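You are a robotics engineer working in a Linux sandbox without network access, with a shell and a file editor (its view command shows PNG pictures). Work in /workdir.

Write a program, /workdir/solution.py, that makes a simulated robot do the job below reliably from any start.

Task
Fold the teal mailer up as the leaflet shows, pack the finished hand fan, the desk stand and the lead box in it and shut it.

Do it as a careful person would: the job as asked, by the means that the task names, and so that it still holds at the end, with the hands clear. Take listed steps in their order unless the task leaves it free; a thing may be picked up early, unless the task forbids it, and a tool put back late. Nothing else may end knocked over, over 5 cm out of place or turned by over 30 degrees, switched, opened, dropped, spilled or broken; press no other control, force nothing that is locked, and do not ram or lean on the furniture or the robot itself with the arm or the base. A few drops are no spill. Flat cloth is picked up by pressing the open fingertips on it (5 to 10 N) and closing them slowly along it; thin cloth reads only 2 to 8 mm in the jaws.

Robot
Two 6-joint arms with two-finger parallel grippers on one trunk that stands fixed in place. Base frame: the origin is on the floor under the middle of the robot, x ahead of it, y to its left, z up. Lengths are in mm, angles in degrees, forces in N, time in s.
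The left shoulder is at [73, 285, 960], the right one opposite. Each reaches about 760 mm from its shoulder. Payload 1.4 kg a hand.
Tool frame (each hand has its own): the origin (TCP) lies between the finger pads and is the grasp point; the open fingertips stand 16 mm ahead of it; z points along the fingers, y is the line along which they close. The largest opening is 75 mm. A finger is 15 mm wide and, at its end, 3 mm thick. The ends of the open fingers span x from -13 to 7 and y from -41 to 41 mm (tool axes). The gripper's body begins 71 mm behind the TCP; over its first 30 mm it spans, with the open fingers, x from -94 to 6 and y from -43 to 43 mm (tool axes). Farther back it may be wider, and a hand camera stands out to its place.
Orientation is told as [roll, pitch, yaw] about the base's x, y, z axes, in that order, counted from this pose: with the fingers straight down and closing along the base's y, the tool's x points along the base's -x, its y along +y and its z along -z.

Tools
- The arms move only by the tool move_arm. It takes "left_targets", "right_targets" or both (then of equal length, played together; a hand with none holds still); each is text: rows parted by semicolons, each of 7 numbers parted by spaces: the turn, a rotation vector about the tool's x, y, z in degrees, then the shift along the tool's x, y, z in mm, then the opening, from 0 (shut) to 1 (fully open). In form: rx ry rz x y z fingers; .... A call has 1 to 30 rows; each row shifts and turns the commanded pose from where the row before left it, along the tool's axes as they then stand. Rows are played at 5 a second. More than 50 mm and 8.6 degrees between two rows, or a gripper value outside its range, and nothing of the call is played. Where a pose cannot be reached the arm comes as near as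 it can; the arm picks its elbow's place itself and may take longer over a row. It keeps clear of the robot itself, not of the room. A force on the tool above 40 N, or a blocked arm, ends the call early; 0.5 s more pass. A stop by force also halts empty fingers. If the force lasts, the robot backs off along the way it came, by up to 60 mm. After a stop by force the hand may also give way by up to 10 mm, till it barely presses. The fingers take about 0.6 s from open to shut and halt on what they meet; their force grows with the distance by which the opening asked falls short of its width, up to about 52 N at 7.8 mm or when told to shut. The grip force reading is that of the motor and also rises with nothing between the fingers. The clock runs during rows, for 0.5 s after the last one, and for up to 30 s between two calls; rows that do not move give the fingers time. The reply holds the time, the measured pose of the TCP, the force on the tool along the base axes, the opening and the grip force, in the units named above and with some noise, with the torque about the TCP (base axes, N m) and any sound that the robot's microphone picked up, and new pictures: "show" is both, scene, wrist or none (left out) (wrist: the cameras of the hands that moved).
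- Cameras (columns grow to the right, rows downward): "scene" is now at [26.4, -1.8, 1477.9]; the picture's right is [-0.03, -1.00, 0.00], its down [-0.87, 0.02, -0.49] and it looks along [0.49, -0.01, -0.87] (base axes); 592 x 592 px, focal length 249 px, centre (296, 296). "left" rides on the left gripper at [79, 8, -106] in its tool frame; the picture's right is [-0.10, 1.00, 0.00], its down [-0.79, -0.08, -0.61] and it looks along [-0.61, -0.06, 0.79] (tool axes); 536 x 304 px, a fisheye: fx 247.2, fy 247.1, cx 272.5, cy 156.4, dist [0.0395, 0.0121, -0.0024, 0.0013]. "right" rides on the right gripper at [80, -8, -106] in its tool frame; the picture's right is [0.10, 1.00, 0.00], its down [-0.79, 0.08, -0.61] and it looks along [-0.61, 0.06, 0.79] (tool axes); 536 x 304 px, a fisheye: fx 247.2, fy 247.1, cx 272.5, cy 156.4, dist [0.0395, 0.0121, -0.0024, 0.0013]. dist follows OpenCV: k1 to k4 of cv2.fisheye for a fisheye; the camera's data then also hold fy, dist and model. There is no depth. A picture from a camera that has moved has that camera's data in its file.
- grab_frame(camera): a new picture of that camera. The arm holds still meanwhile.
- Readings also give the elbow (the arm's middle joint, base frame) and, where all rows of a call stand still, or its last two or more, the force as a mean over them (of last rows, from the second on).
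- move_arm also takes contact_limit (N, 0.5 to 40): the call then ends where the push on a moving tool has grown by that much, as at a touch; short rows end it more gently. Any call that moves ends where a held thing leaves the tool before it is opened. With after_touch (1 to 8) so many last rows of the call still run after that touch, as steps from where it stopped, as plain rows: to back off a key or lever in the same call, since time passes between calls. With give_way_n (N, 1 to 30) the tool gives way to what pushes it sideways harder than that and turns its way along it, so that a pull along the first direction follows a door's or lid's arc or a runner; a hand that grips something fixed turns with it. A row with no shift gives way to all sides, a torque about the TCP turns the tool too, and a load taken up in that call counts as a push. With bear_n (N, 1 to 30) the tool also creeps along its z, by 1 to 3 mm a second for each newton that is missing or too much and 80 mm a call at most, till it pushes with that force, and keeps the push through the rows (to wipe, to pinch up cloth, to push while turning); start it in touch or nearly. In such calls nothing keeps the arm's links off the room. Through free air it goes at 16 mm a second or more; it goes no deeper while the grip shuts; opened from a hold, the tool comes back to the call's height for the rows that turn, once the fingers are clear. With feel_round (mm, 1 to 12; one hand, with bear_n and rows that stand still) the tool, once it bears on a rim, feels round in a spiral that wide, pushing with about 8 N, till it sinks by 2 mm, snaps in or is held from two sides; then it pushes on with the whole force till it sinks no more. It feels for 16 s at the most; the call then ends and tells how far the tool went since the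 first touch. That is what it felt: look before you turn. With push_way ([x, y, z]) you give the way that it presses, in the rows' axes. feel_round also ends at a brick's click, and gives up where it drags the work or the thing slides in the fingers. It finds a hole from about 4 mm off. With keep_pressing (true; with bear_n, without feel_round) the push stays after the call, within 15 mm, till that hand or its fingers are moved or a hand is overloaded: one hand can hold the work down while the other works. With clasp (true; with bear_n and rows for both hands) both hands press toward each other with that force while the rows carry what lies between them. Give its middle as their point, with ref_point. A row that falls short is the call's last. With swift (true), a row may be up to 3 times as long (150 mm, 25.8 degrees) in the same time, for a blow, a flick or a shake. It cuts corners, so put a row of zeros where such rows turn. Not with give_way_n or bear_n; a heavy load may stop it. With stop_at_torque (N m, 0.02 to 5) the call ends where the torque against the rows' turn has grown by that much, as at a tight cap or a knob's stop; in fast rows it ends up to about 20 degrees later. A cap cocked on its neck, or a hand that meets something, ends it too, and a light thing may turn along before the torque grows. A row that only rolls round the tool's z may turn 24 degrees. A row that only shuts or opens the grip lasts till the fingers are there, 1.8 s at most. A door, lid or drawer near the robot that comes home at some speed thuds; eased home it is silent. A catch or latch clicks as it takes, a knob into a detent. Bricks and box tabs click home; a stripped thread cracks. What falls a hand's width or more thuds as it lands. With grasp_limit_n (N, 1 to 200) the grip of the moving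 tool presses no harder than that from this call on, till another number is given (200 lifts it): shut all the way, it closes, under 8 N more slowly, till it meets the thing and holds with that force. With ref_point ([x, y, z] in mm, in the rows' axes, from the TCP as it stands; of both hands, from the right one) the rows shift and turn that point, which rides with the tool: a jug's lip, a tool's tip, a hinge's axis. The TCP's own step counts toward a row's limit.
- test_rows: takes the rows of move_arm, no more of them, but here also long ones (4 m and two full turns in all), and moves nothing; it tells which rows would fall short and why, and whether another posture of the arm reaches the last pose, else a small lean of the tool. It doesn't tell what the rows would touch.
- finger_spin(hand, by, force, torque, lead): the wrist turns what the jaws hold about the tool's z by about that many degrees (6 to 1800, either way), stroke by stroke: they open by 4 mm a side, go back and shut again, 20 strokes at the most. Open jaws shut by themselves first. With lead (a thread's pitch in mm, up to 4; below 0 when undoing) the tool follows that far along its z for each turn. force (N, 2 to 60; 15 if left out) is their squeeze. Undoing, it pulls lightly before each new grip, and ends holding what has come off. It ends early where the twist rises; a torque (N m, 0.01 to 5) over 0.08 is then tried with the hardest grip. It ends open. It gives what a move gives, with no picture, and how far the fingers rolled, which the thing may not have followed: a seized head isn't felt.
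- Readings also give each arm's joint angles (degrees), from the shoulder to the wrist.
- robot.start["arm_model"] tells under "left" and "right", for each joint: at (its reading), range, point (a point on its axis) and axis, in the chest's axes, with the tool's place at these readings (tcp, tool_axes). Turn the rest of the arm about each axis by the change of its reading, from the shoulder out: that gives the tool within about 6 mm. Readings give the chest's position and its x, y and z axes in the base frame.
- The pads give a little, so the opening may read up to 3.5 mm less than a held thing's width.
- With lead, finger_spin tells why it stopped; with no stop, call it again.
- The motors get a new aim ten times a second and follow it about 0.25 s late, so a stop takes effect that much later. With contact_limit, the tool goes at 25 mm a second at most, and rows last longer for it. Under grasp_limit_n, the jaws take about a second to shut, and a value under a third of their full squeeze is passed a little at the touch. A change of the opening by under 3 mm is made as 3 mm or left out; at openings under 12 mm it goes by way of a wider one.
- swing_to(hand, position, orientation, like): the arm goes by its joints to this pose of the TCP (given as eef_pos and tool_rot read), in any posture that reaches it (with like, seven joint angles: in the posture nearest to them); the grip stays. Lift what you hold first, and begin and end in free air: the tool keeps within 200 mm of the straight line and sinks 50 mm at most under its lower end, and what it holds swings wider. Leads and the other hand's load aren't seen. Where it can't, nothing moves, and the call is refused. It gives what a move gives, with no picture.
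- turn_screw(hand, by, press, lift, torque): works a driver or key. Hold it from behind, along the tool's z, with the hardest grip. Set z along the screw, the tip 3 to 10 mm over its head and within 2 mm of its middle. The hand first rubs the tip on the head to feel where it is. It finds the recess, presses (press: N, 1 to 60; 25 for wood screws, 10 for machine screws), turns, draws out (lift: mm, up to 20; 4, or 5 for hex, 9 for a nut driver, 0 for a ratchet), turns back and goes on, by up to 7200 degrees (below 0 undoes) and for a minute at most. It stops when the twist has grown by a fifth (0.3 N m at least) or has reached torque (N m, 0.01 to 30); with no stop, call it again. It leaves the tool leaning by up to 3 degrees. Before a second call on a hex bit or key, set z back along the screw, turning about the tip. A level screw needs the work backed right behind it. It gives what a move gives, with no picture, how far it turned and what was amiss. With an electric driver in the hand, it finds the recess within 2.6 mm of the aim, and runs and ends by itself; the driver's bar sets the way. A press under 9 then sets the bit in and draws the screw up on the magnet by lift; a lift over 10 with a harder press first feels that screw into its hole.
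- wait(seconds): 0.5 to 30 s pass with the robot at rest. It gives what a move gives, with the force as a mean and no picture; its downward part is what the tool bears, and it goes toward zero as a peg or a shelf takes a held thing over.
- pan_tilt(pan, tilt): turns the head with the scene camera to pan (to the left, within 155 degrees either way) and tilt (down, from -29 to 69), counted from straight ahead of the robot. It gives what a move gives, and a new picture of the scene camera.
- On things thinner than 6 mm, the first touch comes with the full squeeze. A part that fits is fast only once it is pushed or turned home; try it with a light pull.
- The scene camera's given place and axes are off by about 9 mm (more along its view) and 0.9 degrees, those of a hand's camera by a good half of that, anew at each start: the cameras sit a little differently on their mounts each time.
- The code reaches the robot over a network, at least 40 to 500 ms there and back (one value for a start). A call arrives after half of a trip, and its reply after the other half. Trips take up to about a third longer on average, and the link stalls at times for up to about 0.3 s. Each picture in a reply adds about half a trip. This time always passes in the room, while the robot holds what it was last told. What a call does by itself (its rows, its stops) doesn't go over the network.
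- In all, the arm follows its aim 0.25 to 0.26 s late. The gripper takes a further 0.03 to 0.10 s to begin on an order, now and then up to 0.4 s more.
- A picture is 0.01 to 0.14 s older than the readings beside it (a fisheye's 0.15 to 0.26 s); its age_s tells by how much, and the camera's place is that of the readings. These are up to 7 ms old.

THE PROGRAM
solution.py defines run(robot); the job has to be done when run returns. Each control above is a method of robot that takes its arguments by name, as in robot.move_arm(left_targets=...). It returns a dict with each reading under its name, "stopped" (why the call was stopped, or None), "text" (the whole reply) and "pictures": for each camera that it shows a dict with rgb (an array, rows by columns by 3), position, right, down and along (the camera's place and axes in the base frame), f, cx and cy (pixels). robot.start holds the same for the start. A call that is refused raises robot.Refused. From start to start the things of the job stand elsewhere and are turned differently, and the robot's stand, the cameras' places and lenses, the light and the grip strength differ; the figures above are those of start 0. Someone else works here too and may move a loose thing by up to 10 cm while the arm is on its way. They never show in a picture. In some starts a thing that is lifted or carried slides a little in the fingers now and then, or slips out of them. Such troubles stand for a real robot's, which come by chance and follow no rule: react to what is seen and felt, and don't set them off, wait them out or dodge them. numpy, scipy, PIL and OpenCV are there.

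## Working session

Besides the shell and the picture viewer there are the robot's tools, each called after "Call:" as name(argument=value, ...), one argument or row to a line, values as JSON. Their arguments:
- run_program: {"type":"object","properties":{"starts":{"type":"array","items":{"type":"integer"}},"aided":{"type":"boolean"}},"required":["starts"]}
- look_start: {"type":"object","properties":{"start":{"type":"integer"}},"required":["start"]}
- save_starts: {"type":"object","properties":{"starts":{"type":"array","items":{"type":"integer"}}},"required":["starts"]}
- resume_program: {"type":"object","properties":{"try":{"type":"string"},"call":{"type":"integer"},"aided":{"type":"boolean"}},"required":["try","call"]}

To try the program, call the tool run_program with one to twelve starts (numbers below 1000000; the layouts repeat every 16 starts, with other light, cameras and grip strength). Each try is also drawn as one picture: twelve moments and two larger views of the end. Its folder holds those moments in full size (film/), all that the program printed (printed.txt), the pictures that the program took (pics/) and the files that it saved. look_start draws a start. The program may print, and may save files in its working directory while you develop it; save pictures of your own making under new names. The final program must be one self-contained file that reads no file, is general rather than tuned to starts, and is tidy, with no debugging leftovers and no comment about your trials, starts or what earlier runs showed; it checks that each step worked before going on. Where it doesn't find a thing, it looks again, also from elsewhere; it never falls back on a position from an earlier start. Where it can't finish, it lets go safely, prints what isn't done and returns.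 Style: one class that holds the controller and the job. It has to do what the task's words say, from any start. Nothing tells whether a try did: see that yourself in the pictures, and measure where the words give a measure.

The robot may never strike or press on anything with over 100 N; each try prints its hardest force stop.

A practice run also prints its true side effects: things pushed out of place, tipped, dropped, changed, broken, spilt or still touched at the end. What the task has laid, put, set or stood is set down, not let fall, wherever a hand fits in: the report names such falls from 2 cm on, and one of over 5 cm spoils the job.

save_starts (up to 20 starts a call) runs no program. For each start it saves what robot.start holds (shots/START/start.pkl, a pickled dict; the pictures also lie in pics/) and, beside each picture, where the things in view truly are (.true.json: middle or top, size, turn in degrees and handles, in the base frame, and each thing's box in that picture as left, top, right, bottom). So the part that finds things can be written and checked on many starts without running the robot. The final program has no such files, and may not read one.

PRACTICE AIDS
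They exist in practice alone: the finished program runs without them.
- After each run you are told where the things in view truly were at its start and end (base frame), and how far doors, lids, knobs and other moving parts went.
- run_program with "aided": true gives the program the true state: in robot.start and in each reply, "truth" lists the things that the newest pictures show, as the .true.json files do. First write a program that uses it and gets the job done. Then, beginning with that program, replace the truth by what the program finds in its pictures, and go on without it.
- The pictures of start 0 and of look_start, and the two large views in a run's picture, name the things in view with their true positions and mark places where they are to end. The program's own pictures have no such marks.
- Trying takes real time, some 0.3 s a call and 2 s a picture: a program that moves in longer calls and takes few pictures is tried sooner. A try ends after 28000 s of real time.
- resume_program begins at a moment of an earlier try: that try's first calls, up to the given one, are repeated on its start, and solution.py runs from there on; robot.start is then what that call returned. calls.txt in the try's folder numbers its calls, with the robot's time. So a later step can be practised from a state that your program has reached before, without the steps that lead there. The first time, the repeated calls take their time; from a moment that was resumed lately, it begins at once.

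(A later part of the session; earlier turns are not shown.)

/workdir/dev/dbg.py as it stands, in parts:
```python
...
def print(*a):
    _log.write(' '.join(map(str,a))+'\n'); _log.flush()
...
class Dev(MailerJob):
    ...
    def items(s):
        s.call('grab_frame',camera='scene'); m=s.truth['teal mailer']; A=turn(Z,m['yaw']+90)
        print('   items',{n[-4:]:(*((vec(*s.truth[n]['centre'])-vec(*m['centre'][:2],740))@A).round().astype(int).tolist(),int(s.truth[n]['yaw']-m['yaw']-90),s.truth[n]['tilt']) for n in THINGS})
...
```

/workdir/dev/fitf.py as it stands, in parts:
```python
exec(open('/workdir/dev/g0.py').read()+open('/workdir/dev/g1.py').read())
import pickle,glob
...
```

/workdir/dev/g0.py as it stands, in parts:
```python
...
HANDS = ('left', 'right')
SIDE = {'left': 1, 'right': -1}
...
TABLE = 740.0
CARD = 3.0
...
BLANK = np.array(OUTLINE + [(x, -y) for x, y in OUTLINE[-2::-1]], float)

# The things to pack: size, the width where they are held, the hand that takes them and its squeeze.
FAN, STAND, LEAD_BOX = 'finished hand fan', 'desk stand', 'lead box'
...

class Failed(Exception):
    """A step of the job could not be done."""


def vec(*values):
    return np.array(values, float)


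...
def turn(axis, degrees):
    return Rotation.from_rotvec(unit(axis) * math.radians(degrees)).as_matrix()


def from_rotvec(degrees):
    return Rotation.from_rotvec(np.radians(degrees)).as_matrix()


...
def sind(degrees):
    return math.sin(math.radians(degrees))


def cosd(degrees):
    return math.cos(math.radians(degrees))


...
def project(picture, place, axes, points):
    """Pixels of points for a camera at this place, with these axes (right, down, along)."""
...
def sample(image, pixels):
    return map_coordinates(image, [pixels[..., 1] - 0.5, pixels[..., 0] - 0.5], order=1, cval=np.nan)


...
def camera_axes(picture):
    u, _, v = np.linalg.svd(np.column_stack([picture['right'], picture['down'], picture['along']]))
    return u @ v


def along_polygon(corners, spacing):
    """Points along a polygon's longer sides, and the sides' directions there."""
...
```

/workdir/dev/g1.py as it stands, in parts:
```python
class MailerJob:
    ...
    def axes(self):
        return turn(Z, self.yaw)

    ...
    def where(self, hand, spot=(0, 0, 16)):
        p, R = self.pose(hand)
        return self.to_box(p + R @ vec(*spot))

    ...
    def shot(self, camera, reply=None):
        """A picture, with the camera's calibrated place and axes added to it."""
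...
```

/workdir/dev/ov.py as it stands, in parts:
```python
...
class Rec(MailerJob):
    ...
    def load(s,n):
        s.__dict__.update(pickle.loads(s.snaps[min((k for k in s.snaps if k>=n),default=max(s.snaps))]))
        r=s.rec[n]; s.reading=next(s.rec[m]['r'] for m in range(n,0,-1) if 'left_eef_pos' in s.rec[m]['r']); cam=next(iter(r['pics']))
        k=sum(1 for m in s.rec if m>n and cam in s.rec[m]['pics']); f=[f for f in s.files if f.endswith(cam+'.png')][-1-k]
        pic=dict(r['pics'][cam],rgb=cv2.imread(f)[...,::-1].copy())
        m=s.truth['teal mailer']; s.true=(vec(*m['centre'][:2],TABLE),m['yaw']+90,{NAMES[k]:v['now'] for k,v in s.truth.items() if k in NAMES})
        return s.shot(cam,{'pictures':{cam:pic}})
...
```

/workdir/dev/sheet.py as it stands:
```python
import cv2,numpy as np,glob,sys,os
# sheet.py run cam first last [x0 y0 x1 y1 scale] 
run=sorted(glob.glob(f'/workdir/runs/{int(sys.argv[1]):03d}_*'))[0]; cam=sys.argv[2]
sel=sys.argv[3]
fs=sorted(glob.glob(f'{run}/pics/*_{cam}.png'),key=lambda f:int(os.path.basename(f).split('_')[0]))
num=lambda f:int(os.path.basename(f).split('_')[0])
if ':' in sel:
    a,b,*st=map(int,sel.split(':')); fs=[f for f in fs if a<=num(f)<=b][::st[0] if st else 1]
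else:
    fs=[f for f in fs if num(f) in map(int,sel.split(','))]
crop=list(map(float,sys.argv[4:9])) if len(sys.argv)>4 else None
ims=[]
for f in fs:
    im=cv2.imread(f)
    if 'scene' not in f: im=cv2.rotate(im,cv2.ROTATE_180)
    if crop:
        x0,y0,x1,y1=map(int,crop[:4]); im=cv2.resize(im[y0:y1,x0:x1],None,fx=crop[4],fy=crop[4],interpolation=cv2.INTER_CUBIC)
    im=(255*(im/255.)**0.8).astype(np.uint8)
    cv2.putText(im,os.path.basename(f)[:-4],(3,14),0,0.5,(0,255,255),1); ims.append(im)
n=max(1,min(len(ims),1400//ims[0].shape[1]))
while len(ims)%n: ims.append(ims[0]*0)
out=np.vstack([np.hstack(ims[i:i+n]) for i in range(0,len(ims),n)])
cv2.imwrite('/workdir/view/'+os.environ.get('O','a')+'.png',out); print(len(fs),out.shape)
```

View /workdir/view/a.png

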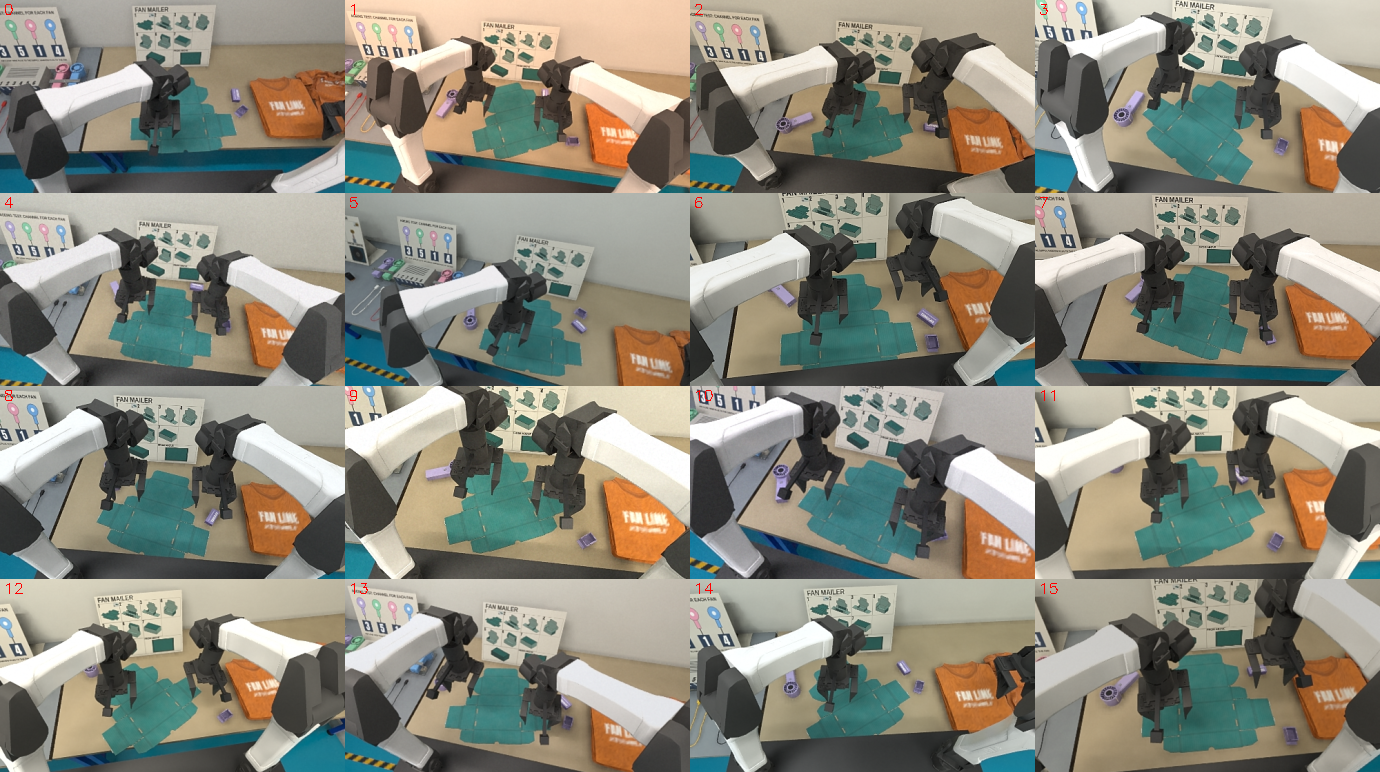

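```bash
cd /workdir && ls runs/060_start0/pics | grep png | tail -8 | tr '\n' ' '; python3 - <<'E'
import cv2,glob,numpy as np,os,json
# the biggest views of each thing in the saved shots
best={}
for f in glob.glob('/workdir/shots/*/pics/*.true.json'):
    if 'scene' in f: continue
    d=json.load(open(f)); d=d if isinstance(d,list) else d['things']
    for t in d:
        if t['name'] in('finished hand fan','desk stand','lead box'):
            l,u,r,b=t['box']
            if l>5 and u>5 and r<530 and b<300: best.setdefault(t['name'],[]).append(((r-l)*(b-u),f,t['box'],t['yaw']))
rows=[]
for n,v in best.items():
    ims=[]
    for _,f,(l,u,r,b),yaw in sorted(v)[::-1][:6]:
        im=np.pad(cv2.imread(f.replace('.true.json','.png')),((100,100),(100,100),(0,0))); h=int(max(r-l,b-u)*0.6)+3; cx,cy=(l+r)//2+100,(u+b)//2+100
        im=cv2.resize(im[cy-h:cy+h,cx-h:cx+h],(200,200),interpolation=cv2.INTER_CUBIC); cv2.putText(im,str(yaw),(3,14),0,0.5,(0,0,255),1); ims.append(im)
    while len(ims)<6: ims.append(ims[0]*0)
    rows.append(np.hstack(ims))
cv2.imwrite('/workdir/view/a.png',np.vstack(rows))
E
O=b python3 dev/sheet.py 60 left 270:400 0 0 536 304 0.85;O=c python3 dev/sheet.py 60 right 270:400 0 0 536 304 0.85
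```

```text
298_scene.png 300_scene.png 302_left.png 304_left.png 306_left.png 308_right.png 310_right.png 312_scene.png 3 (258, 1368, 3)
2 (258, 912, 3)Traceback (most recent call last):
  File "<stdin>", line 9, in <module>
KeyError: 'box'
```

View /workdir/view/a.png

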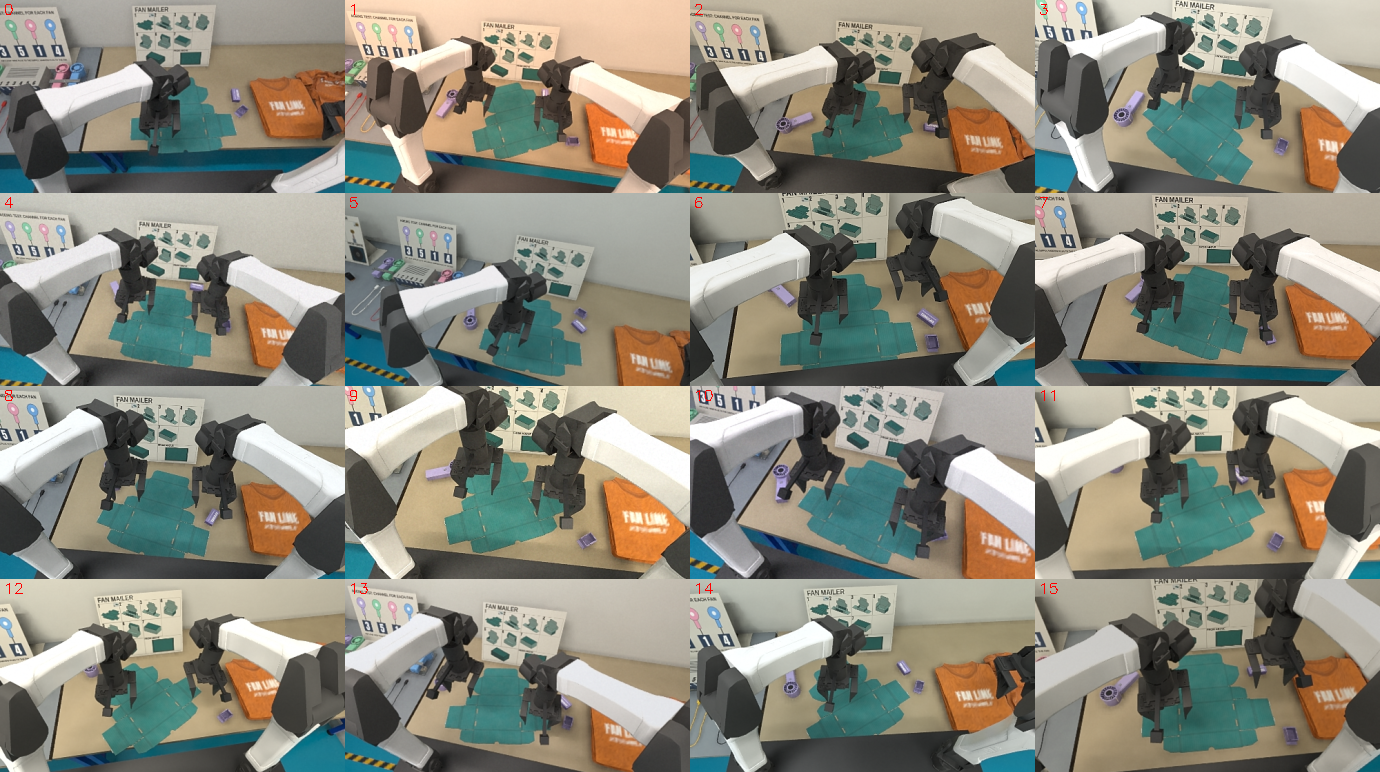

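View /workdir/view/b.png

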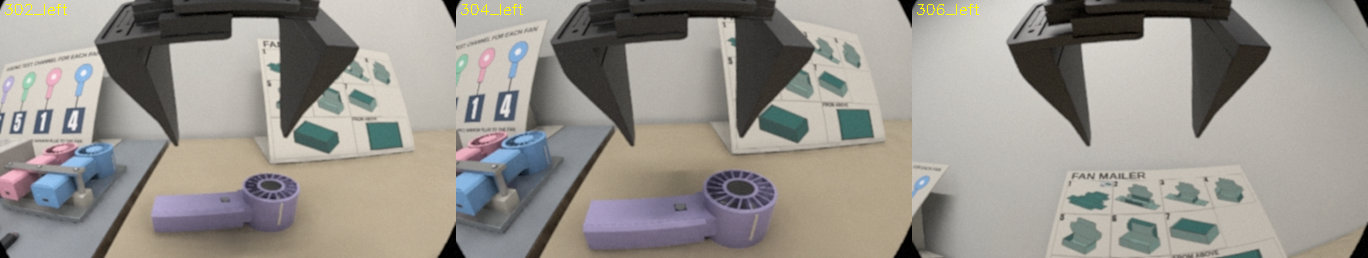

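View /workdir/view/c.png

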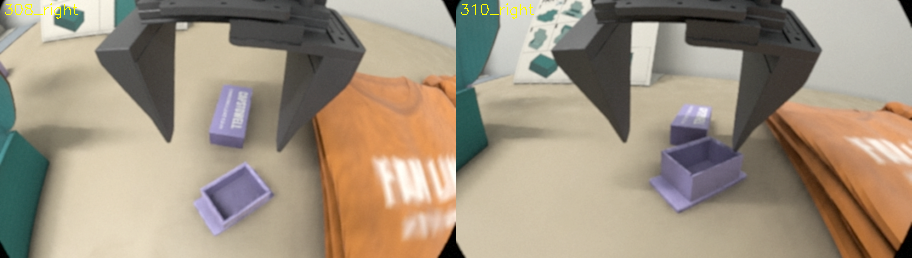

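```bash
cd /workdir && cat > dev/col.py <<'E'
exec(open('/workdir/dev/sim.py').read())
L=pickle.load(open('/workdir/dev/layouts.pkl','rb'))
np.set_printoptions(precision=2)
def table_colour(pic,o,yaw):
    pts,ways=along_polygon(np.c_[BLANK,np.zeros(len(BLANK))],10)
    P=(pts+22*np.cross(Z,ways))@turn(Z,yaw).T+o
    uv=project(pic,*pic['view'],P); c=np.array([sample(pic['rgb'][...,i].astype(float),uv) for i in range(3)]).T
    c=c[~np.isnan(c[:,0])]; c=c[(c[:,0]>c[:,2]*1.05)&(c[:,0]>70)]
    return np.median(c,0)
ims=[]
for n in range(16):
    st=pickle.load(open(f'/workdir/shots/{n}/start.pkl','rb')); pic=st['pictures']['scene']; pic['view']=(vec(*pic['position']),camera_axes(pic))
    o=vec(*L[n]['o'],TABLE); t=table_colour(pic,o,L[n]['yaw'])
    r,g,b=np.moveaxis(cv2.GaussianBlur(pic['rgb'].astype(np.float32),(0,0),0.7)/t,-1,0)
    u,v=(r-g)/(r+g+.1),(b-g)/(b+g+.1)
    teal=(u<-0.25)&(v<0.2); lil=(u+v>0.16)&(u<0.1)&(u>-0.06)
    print(n,t,pic['f'],'teal',np.percentile(u[teal],[25,50,75]),np.percentile(v[teal],[10,50,90]),'lilac',lil.sum(),np.median(u[lil]).round(2),np.percentile(v[lil],[25,50,90]))
    im=np.dstack([128+v*450,np.clip(g*128,0,255)*0+128-(u+v)*0,128+u*450]); im=np.clip(im,0,255).astype(np.uint8)
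    im=np.zeros_like(im)+40; im[(np.abs(u)<0.035)&(np.abs(v)<0.045)&(g>0.3)]=(150,190,220); im[teal]=(160,160,0); im[lil]=(255,80,255)
    im=cv2.resize(im[120:400,60:560],None,fx=0.69,fy=0.69,interpolation=cv2.INTER_AREA); ims.append(im)
cv2.imwrite('/workdir/view/a.png',np.vstack([np.hstack(ims[i:i+4]) for i in range(0,16,4)]))
E
python3 dev/col.py
```

```text
0 [164.82 148.31 123.33] 248.6 teal [-0.67 -0.58 -0.43] [0.15 0.19 0.2 ] lilac 1337 -0.01 [0.16 0.2  0.22]
1 [188.73 156.49 115.34] 232.8 teal [-0.63 -0.59 -0.45] [0.13 0.18 0.19] lilac 1767 0.02 [0.16 0.19 0.21]
2 [151.34 131.37  97.51] 228.9 teal [-0.58 -0.48 -0.35] [0.09 0.19 0.2 ] lilac 1825 -0.01 [0.19 0.21 0.23]
3 [168.72 153.89 124.55] 280.8 teal [-0.64 -0.56 -0.35] [0.09 0.18 0.19] lilac 2141 -0.01 [0.18 0.2  0.23]
4 [168.66 153.34 126.57] 230.7 teal [-0.67 -0.61 -0.41] [0.08 0.18 0.19] lilac 607 -0.01 [0.14 0.19 0.22]
5 [149.12 140.43 116.78] 236.7 teal [-0.72 -0.65 -0.45] [0.09 0.19 0.2 ] lilac 1161 -0.01 [0.19 0.2  0.23]
6 [148.42 135.06 104.72] 295.2 teal [-0.51 -0.4  -0.34] [0.09 0.18 0.2 ] lilac 1291 -0.0 [0.21 0.22 0.25]
7 [153.13 136.39 106.42] 279.2 teal [-0.58 -0.41 -0.34] [0.09 0.18 0.2 ] lilac 763 -0.01 [0.19 0.21 0.22]
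8 [154.93 143.92 116.13] 255.4 teal [-0.6  -0.45 -0.35] [0.1  0.19 0.2 ] lilac 720 -0.01 [0.18 0.21 0.23]
9 [168.54 151.65 117.4 ] 293.6 teal [-0.63 -0.52 -0.35] [0.07 0.17 0.18] lilac 1075 0.0 [0.18 0.2  0.22]
10 [169.07 153.41 131.  ] 304.2 teal [-0.65 -0.53 -0.35] [0.09 0.18 0.2 ] lilac 1355 -0.01 [0.19 0.2  0.23]
11 [171.82 154.05 120.75] 302.7 teal [-0.63 -0.45 -0.34] [0.08 0.17 0.18] lilac 644 -0.0 [0.18 0.21 0.24]
12 [181.62 162.05 123.99] 256.2 teal [-0.61 -0.52 -0.36] [0.09 0.18 0.2 ] lilac 631 0.0 [0.14 0.2  0.23]
13 [163.34 147.53 122.41] 242.9 teal [-0.67 -0.63 -0.43] [0.08 0.17 0.18] lilac 893 -0.0 [0.18 0.19 0.21]
14 [158.   147.02 117.43] 244.1 teal [-0.66 -0.55 -0.37] [0.09 0.18 0.2 ] lilac 1366 -0.01 [0.17 0.2  0.24]
15 [148.01 131.77 101.67] 306.0 teal [-0.58 -0.44 -0.35] [0.09 0.18 0.19] lilac 1850 0.0 [0.18 0.2  0.23]
```

View /workdir/view/a.png

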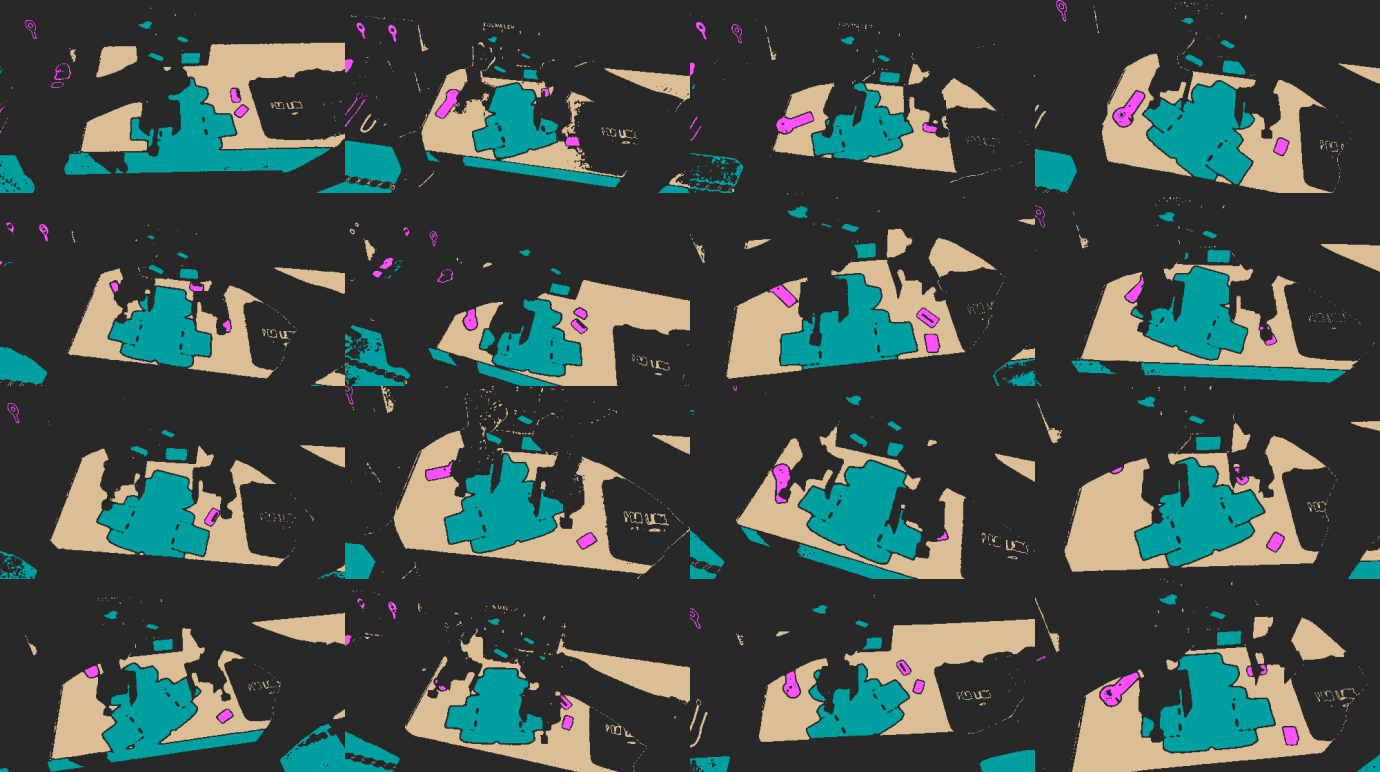

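```bash
cd /workdir && python3 - <<'E'
s=open('dev/g0.py').read()
a=s.index("# The things to pack"); b=s.index("class Failed")
s=s[:a]+'''FAN, STAND, LEAD_BOX = 'hand fan', 'desk stand', 'lead box'
TAKER = {FAN: 'left', STAND: 'right', LEAD_BOX: 'right'}
WIDTH = {FAN: 42, STAND: 36, LEAD_BOX: 36}                   # where they are held
SQUEEZE = {FAN: 35, STAND: 18, LEAD_BOX: 18}

CELL = 4.0                                                   # of the maps of the table
GROUND = np.stack(np.broadcast_arrays(np.arange(-60, 980, CELL)[:, None], np.arange(-700, 700, CELL), TABLE), -1)


'''+s[b:]
s=s.rstrip()+'''


def prism(outline, low=0.0, high=CARD):
    return np.array([(x, y, z) for z in (low, high) for x, y in outline], float)


def block(x0, x1, y0, y1, low=0.0, high=CARD):
    return prism([(x0, y0), (x1, y0), (x1, y1), (x0, y1)], low, high)


def panel_list():
    """Each panel's name, the panel that it hangs on, a point of its crease, the crease's axis and its shape."""
    flap = [(253.7, 98), (297, 98), (308, 93), (312, 83)]
    ear = prism([(67, 109.8), (125.8, 109.8), (125.8, 144), (112, 170), (67, 170)])
    wing = prism([(133, 101.7), (137.5, 116), (147, 131), (165, 147.5), (185, 158), (228, 158), (249, 101.7)])
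    panels = [('floor', None, (64, 0), Y, block(-64, 64, -113.3, 113.3)),
              ('front', 'floor', (-64, 0), Y, block(-128.3, -64, -109.8, 109.8)),
              ('back', 'floor', (64, 0), -Y, block(64, 129, -109.8, 109.8)),
              ('lid', 'back', (129, 0), -Y, block(129, 253.7, -101.7, 101.7)),
              ('flap', 'lid', (253.7, 0), -Y, prism(flap + [(x, -y) for x, y in flap[::-1]]))]
    for hand, s in SIDE.items():
        panels += [(f'{hand}_{name}', parent, (0, s * y), s * X, shape * (1, s, 1)) for name, parent, y, shape in (
            ('front_ear', 'front', 109.8, ear * (-1, 1, 1)), ('back_ear', 'back', 109.8, ear),
            ('outer', 'floor', 113.3, block(-65.5, 65.5, 113.3, 178.3)),
            ('top', hand + '_outer', 178.3, block(-61.5, 61.5, 178.3, 185)),
            ('inner', hand + '_top', 185, block(-60, 60, 185, 249)), ('wing', 'lid', 101.7, wing))]
    return panels


PANELS = panel_list()

# The things as convex solids; the fan's x points to the end of its handle.
SHAPES = {FAN: [prism([(35 * cosd(a) - 52.5, 35 * sind(a)) for a in range(0, 360, 30)], 0, 44)]
          + [block(x, x + 36, -21, 21, 0, 28) for x in (-20.5, 15.5, 51.5)],
          STAND: [block(-34, 34, -19, 19), block(-25, 25, -18, 18, 0, 26)],
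          LEAD_BOX: [block(-37.5, 37.5, -18, 18, 0, 22)]}


def folded(angles):
    """The mailer's panels in the box frame; the floor's angle tips it about the back wall's crease."""
    frames, solids = {None: (np.zeros(3), np.eye(3))}, []
    turns = from_rotvec([axis * angles.get(name, 0.0) for name, _, _, axis, _ in PANELS])
    for (name, parent, crease, _, shape), T in zip(PANELS, turns):
        (p, R), crease = frames[parent], vec(*crease, CARD / 2)
        p, R = frames[name] = p + R @ (crease - T @ crease), R @ T
        solids.append(shape @ R.T + p)
    return solids


def placed(solids, place, axes):
    return [solid @ axes.T + place for solid in solids]


def paint(outlines, shape):
    """A mask of the convex hulls of these sets of (column, row) points."""
    mask = np.zeros(shape, np.uint8)
    for outline in outlines:
        points = np.round((np.clip(outline, -3000, 3000) - 0.5) * 16).astype(np.int32)
        cv2.fillConvexPoly(mask, cv2.convexHull(points), 1, shift=4)
    return mask


def grown(mask, cells):
    """A mask widened by so many cells, or narrowed where that is below zero."""
    disc = cv2.getStructuringElement(cv2.MORPH_ELLIPSE, (2 * abs(round(cells)) + 1,) * 2)
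    return (cv2.dilate if cells > 0 else cv2.erode)(mask.astype(np.uint8), disc) > 0


def footprint(solids):
    """The cells of the table's map that lie under these solids."""
    return paint([(solid - GROUND[0, 0])[:, 1::-1] / CELL + 0.5 for solid in solids], GROUND.shape[:2]) > 0


def stencil(solids, yaw):
    """The footprint of solids round the origin, as a kernel for the table's map."""
    half = int(max(np.abs(solid[:, :2]).max() for solid in solids) * 1.42 / CELL) + 6
    outlines = [solid[:, 1::-1] / CELL + half + 0.5 for solid in placed(solids, 0, turn(Z, yaw))]
    return paint(outlines, (2 * half + 1,) * 2).astype(np.float32)


def best_match(ground, solids, yaws):
    """The score, place and yaw at which solids best cover what is marked on a map, and nothing round it is."""
    best = (-1.0,)
    for yaw in yaws:
        shape = stencil(solids, yaw)
        score = cv2.filter2D(ground.astype(np.float32), -1, (1.5 * shape - 0.5 * grown(shape, 4)) / shape.sum(),
                             borderType=cv2.BORDER_CONSTANT)
        best = max(best, (score.max(), score.argmax(), yaw))
    return best[0], GROUND.reshape(-1, 3)[best[1]].copy(), float(best[2])


def fit_shape(picture, colour, solids, guess, spread, ignore=None):
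    """The parameters at which solids(parameters) cover what has this colour in a picture.

    Also gives the share of the shape that shows in that colour, and the share that is belied.
    """
    fine, coarse = (3, 1) if picture['name'] == 'scene' else (1, 2)
    share, known = picture[colour]
    pixels = project(picture, *picture['view'], np.vstack(solids(guess)))
    size = np.array(known.shape[::-1])
    low = np.clip(pixels.min(0) - 28 * coarse, 0, size - 8).astype(int)
    count = np.maximum((np.minimum(pixels.max(0) + 28 * coarse, size) - low) // coarse, 4).astype(int)
    window = np.s_[low[1]:low[1] + count[1] * coarse, low[0]:low[0] + count[0] * coarse]

    def shrunk(image):
        return cv2.resize(image.astype(np.float32), tuple(count), interpolation=cv2.INTER_AREA)

    def drawn(x):
        parts = solids(x)
        points = (project(picture, *picture['view'], np.vstack(parts)) - low) * fine
        return shrunk(paint(np.split(points, np.cumsum([len(p) for p in parts[:-1]])), count[::-1] * coarse * fine))

    share, known = shrunk(share[window]), shrunk((known if ignore is None else known & ~ignore)[window])
    x = guess
    for blur in (8, 8, 6, 6, 4, 4, 3, 2, 1.5, 1, 1):
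        def misses(image):
            return cv2.GaussianBlur(image * known, (0, 0), blur)[::int(blur), ::int(blur)].ravel() * int(blur)

        now, steps = drawn(x), np.diag(spread * (0.06 + 0.03 * blur))
        slope = np.array([misses(drawn(x + step) - drawn(x - step)) for step in steps]) / (0.12 + 0.06 * blur)
        change = np.linalg.solve(slope @ slope.T + 2 * np.eye(len(x)), slope @ misses(share - now) + 2 * (guess - x) / spread)
        x = x + spread * change / max(1.0, np.abs(change).max())
    now = drawn(x)
    near = grown(now > 0.5, 6)
    return x, (now * known * share).sum() / (now.sum() + 1), (np.abs(now - share) * known)[near].sum() / (now.sum() + 1)


'''
open('dev/g0.py','w').write(s)
E
cat > dev/g6.py <<'E'

    # ------------------------------------------------------------------ finding

    def classify(self, picture):
        """Tell bare table, teal card and lilac apart by their colours against the table's.

        For the last two, each pixel gets its share of that colour, and whether that share tells anything.
        """
        rgb = cv2.GaussianBlur(picture['rgb'].astype(np.float32), (0, 0), 0.7)
        r, g, b = np.moveaxis(rgb / self.table_colour[picture['name']], -1, 0)
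        red, blue = (r - g) / (r + g + 0.1), (b - g) / (b + g + 0.1)
        table = ((np.abs(red) < 0.04) | (rgb[..., 0] > 245) & (red < 0)) & (np.abs(blue) < 0.045) & (g > 0.3)
        card = (red < -0.22) & (blue < 0.145)
        lilac = (red + blue > 0.15) & (red > -0.06) & (red < 0.09) & (g > 0.2)
        picture['table'] = table
        picture['card'] = np.clip(-red / 0.3 - 0.1, 0, 1), table | card | grown(table, 2) & grown(card, 2)
        rest = table | card
        share = np.clip(np.where(grown(card, 2), 1 + red / 0.3, blue / 0.15 - 0.15), 0, 1)
        picture['lilac'] = np.where(rest, 0, np.where(lilac, 1, share)), rest | lilac | grown(rest, 2) & grown(lilac, 2)

    @staticmethod
    def ground_map(picture, mask, height=0.0):
        return np.nan_to_num(sample(mask.astype(np.float32), project(picture, *picture['view'], GROUND + height * Z))) > 0.5

    @staticmethod
    def covered(picture, solids):
        return paint([project(picture, *picture['view'], solid) for solid in solids], picture['table'].shape) > 0

    def mailer(self):
        return placed(folded(self.angles), self.origin, self.axes())

    def thing(self, name):
        return placed(SHAPES[name], *self.places[name])

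    def locate(self, picture=None, **doubts):
        """Fit the mailer's place, and the angles of the creases that are named with their doubts, to a scene picture."""
        picture = picture or self.shot('scene')
        names = list({**{name: 0 for name, angle in self.angles.items() if angle}, **doubts})

        def solids(x):
            return placed(folded(dict(zip(names, x[3:]))), vec(*x[:2], TABLE), turn(Z, x[2]))

        guess = np.r_[self.origin[:2], self.yaw, [self.angles.get(name, 0) for name in names]]
        spread = np.r_[25, 25, 8, [doubts.get(name, 2.5) for name in names]]
        x, shown, belied = fit_shape(picture, 'card', solids, guess, spread, self.other_teal)
        self.origin, self.yaw = vec(*x[:2], TABLE), x[2]
        self.angles.update({name: angle for name, angle in zip(names, x[3:]) if name in doubts})
        self.located(shown, belied, doubts)
        return shown, belied
E
cat > dev/tp.py <<'E'
exec(open('/workdir/dev/ov.py').read().split("if __name__")[0])
import time
N={'fw':'front','bw':'back','lid':'lid','tf':'flap'}
for h in HANDS:
    for k,n in (('fe','front_ear'),('be','back_ear'),('ow','outer'),('wt','top'),('iw','inner'),('lw','wing')): N[h[0]+k]=f'{h}_{n}'
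Rec.located=lambda s,*a:None
rng=np.random.default_rng(1)
ims=[]
for arg in sys.argv[1:]:
    run,calls,free=arg.split(':'); s=Rec(run); free=free.split(',') if free else []
    ns=[n for n,r in s.rec.items() if 'scene' in r['pics'] and n in s.snaps or 'scene' in r['pics'] and n+1 in s.snaps]
    for n in ns[slice(*[int(v) if v else None for v in calls.split('/')])]:
        pic=s.load(n); s.table_colour={'scene':vec(165,148,123)}; s.classify(pic); s.other_teal=np.zeros((592,592),bool); s.other_teal[:222]=True
        o,yaw,a=s.true; a={N[k]:v for k,v in a.items()}; a['floor']=s.truth['teal mailer']['tilt']; o=o+turn(Z,yaw)@vec(-64*(1-cosd(a['floor'])),0,0)
        if a['floor']<3: a['floor']=0
        s.origin=o+vec(*rng.normal(size=2)*14,0); s.yaw=yaw+rng.normal()*4; s.angles={k:(v+rng.normal()*(8 if k in free else 2) if abs(v)>3 or k in free else 0) for k,v in a.items()}
        t=time.time(); q=s.locate(pic,**{k:12 for k in free}); t=time.time()-t
        print(run,n,(s.origin-o)[:2],round(s.yaw-yaw,1),{k:f"{a.get(k,0):.0f}{s.angles[k]-a.get(k,0):+.0f}" for k in free},np.round(np.array(q)*100),round(t,1))
        im=cv2.resize(pic['rgb'][...,::-1],None,fx=1.5,fy=1.5); m=cv2.resize(s.covered(pic,s.mailer()).astype(np.uint8),None,fx=1.5,fy=1.5); im[grown(m,1)&(m==0)]=(0,0,255); ims.append(im[290:540,330:610])
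while len(ims)%5: ims.append(ims[0]*0)
cv2.imwrite('/workdir/view/a.png',np.vstack([np.hstack(ims[i:i+5]) for i in range(0,len(ims),5)]))
E
python3 dev/tp.py 42:0/9/3:back 44:0/6/2:back,floor,front 48:0/9/4:back 59:0/12/5:back 65:0/14/3:lid,flap,left_wing,right_wing 67:1/5/2:lid,flap,left_wing,right_wing 69:2/3:lid,flap,left_wing,right_wing 71:-3/-2:lid,flap 73:-6/-1/2:lid,flap
```

```text
42 55 [ 5.2 -2.6] -1.1 {'back': '-0+1'} [92.  4.] 0.3
42 67 [ 5.9 -2.6] -0.6 {'back': '-0+1'} [92.  4.] 0.2
42 80 [ 7.4 -1. ] -1.7 {'back': '28+3'} [93.  5.] 0.2
44 95 [ 8.3 -2.6] -1.1 {'back': '86-14', 'floor': '31+1', 'front': '0-15'} [94.  5.] 0.3
44 102 [ 9.1 -3.1] -1.1 {'back': '67+11', 'floor': '39+2', 'front': '18-3'} [87.  4.] 0.3
44 106 [ 7.5 -3.8] -0.7 {'back': '71+3', 'floor': '0+2', 'front': '88-13'} [78.  4.] 0.3
48 96 [ 9.8 -2.5] -1.1 {'back': '29+41'} [96.  4.] 0.3
48 107 [ 7.2 -2.9] -0.0 {'back': '75+1'} [73.  4.] 0.3
48 118 [10.3 -2.6] -0.7 {'back': '75+1'} [74.  4.] 0.3
59 192 [11.1 -1.6] -0.4 {'back': '88+3'} [66.  4.] 0.3
59 204 [10.9 -4.4] -1.6 {'back': '88+1'} [57.  4.] 0.4
59 219 [11.1 -1.8] -1.2 {'back': '88+2'} [71.  4.] 0.4
65 336 [11.9 -4.4] -1.1 {'lid': '1+4', 'flap': '0-10', 'left_wing': '1-2', 'right_wing': '-0+6'} [56.  4.] 0.5
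65 349 [12.4 -4.4] -1.1 {'lid': '-13+2', 'flap': '114+12', 'left_wing': '1-5', 'right_wing': '-0+1'} [48.  3.] 0.5
65 356 [12.5 -3.1] -1.0 {'lid': '0+5', 'flap': '67+5', 'left_wing': '1-4', 'right_wing': '-0+3'} [62.  5.] 0.6
65 365 [12.7 -3.6] -0.9 {'lid': '-1+3', 'flap': '66+10', 'left_wing': '52+6', 'right_wing': '69+6'} [43.  4.] 0.5
65 371 [14.2 -3.6] -1.2 {'lid': '-1+1', 'flap': '64+5', 'left_wing': '52+4', 'right_wing': '47+5'} [51.  5.] 0.8
67 373 [12.8 -3.4] -0.9 {'lid': '-0-1', 'flap': '66-2', 'left_wing': '59+5', 'right_wing': '56+5'} [61.  5.] 1.0
67 376 [12.7 -4.4] -0.7 {'lid': '-0+3', 'flap': '66-10', 'left_wing': '59+3', 'right_wing': '56+6'} [62.  5.] 0.8
69 397 [11.2 -4.4] -0.9 {'lid': '30+1', 'flap': '66+1', 'left_wing': '86-6', 'right_wing': '86+4'} [64.  5.] 0.7
71 426 [10.6 -6.1] -1.1 {'lid': '62+4', 'flap': '64+1'} [46.  2.] 0.8
73 417 [11.3 -2.7] -0.5 {'lid': '70+1', 'flap': '102+6'} [28.  3.] 0.9
73 423 [11.3 -4.8] -0.2 {'lid': '91+11', 'flap': '89-5'} [15.  3.] 0.5
73 428 [11.5 -0.7] -0.9 {'lid': '91+9', 'flap': '89+0'} [15.  5.] 0.4
```

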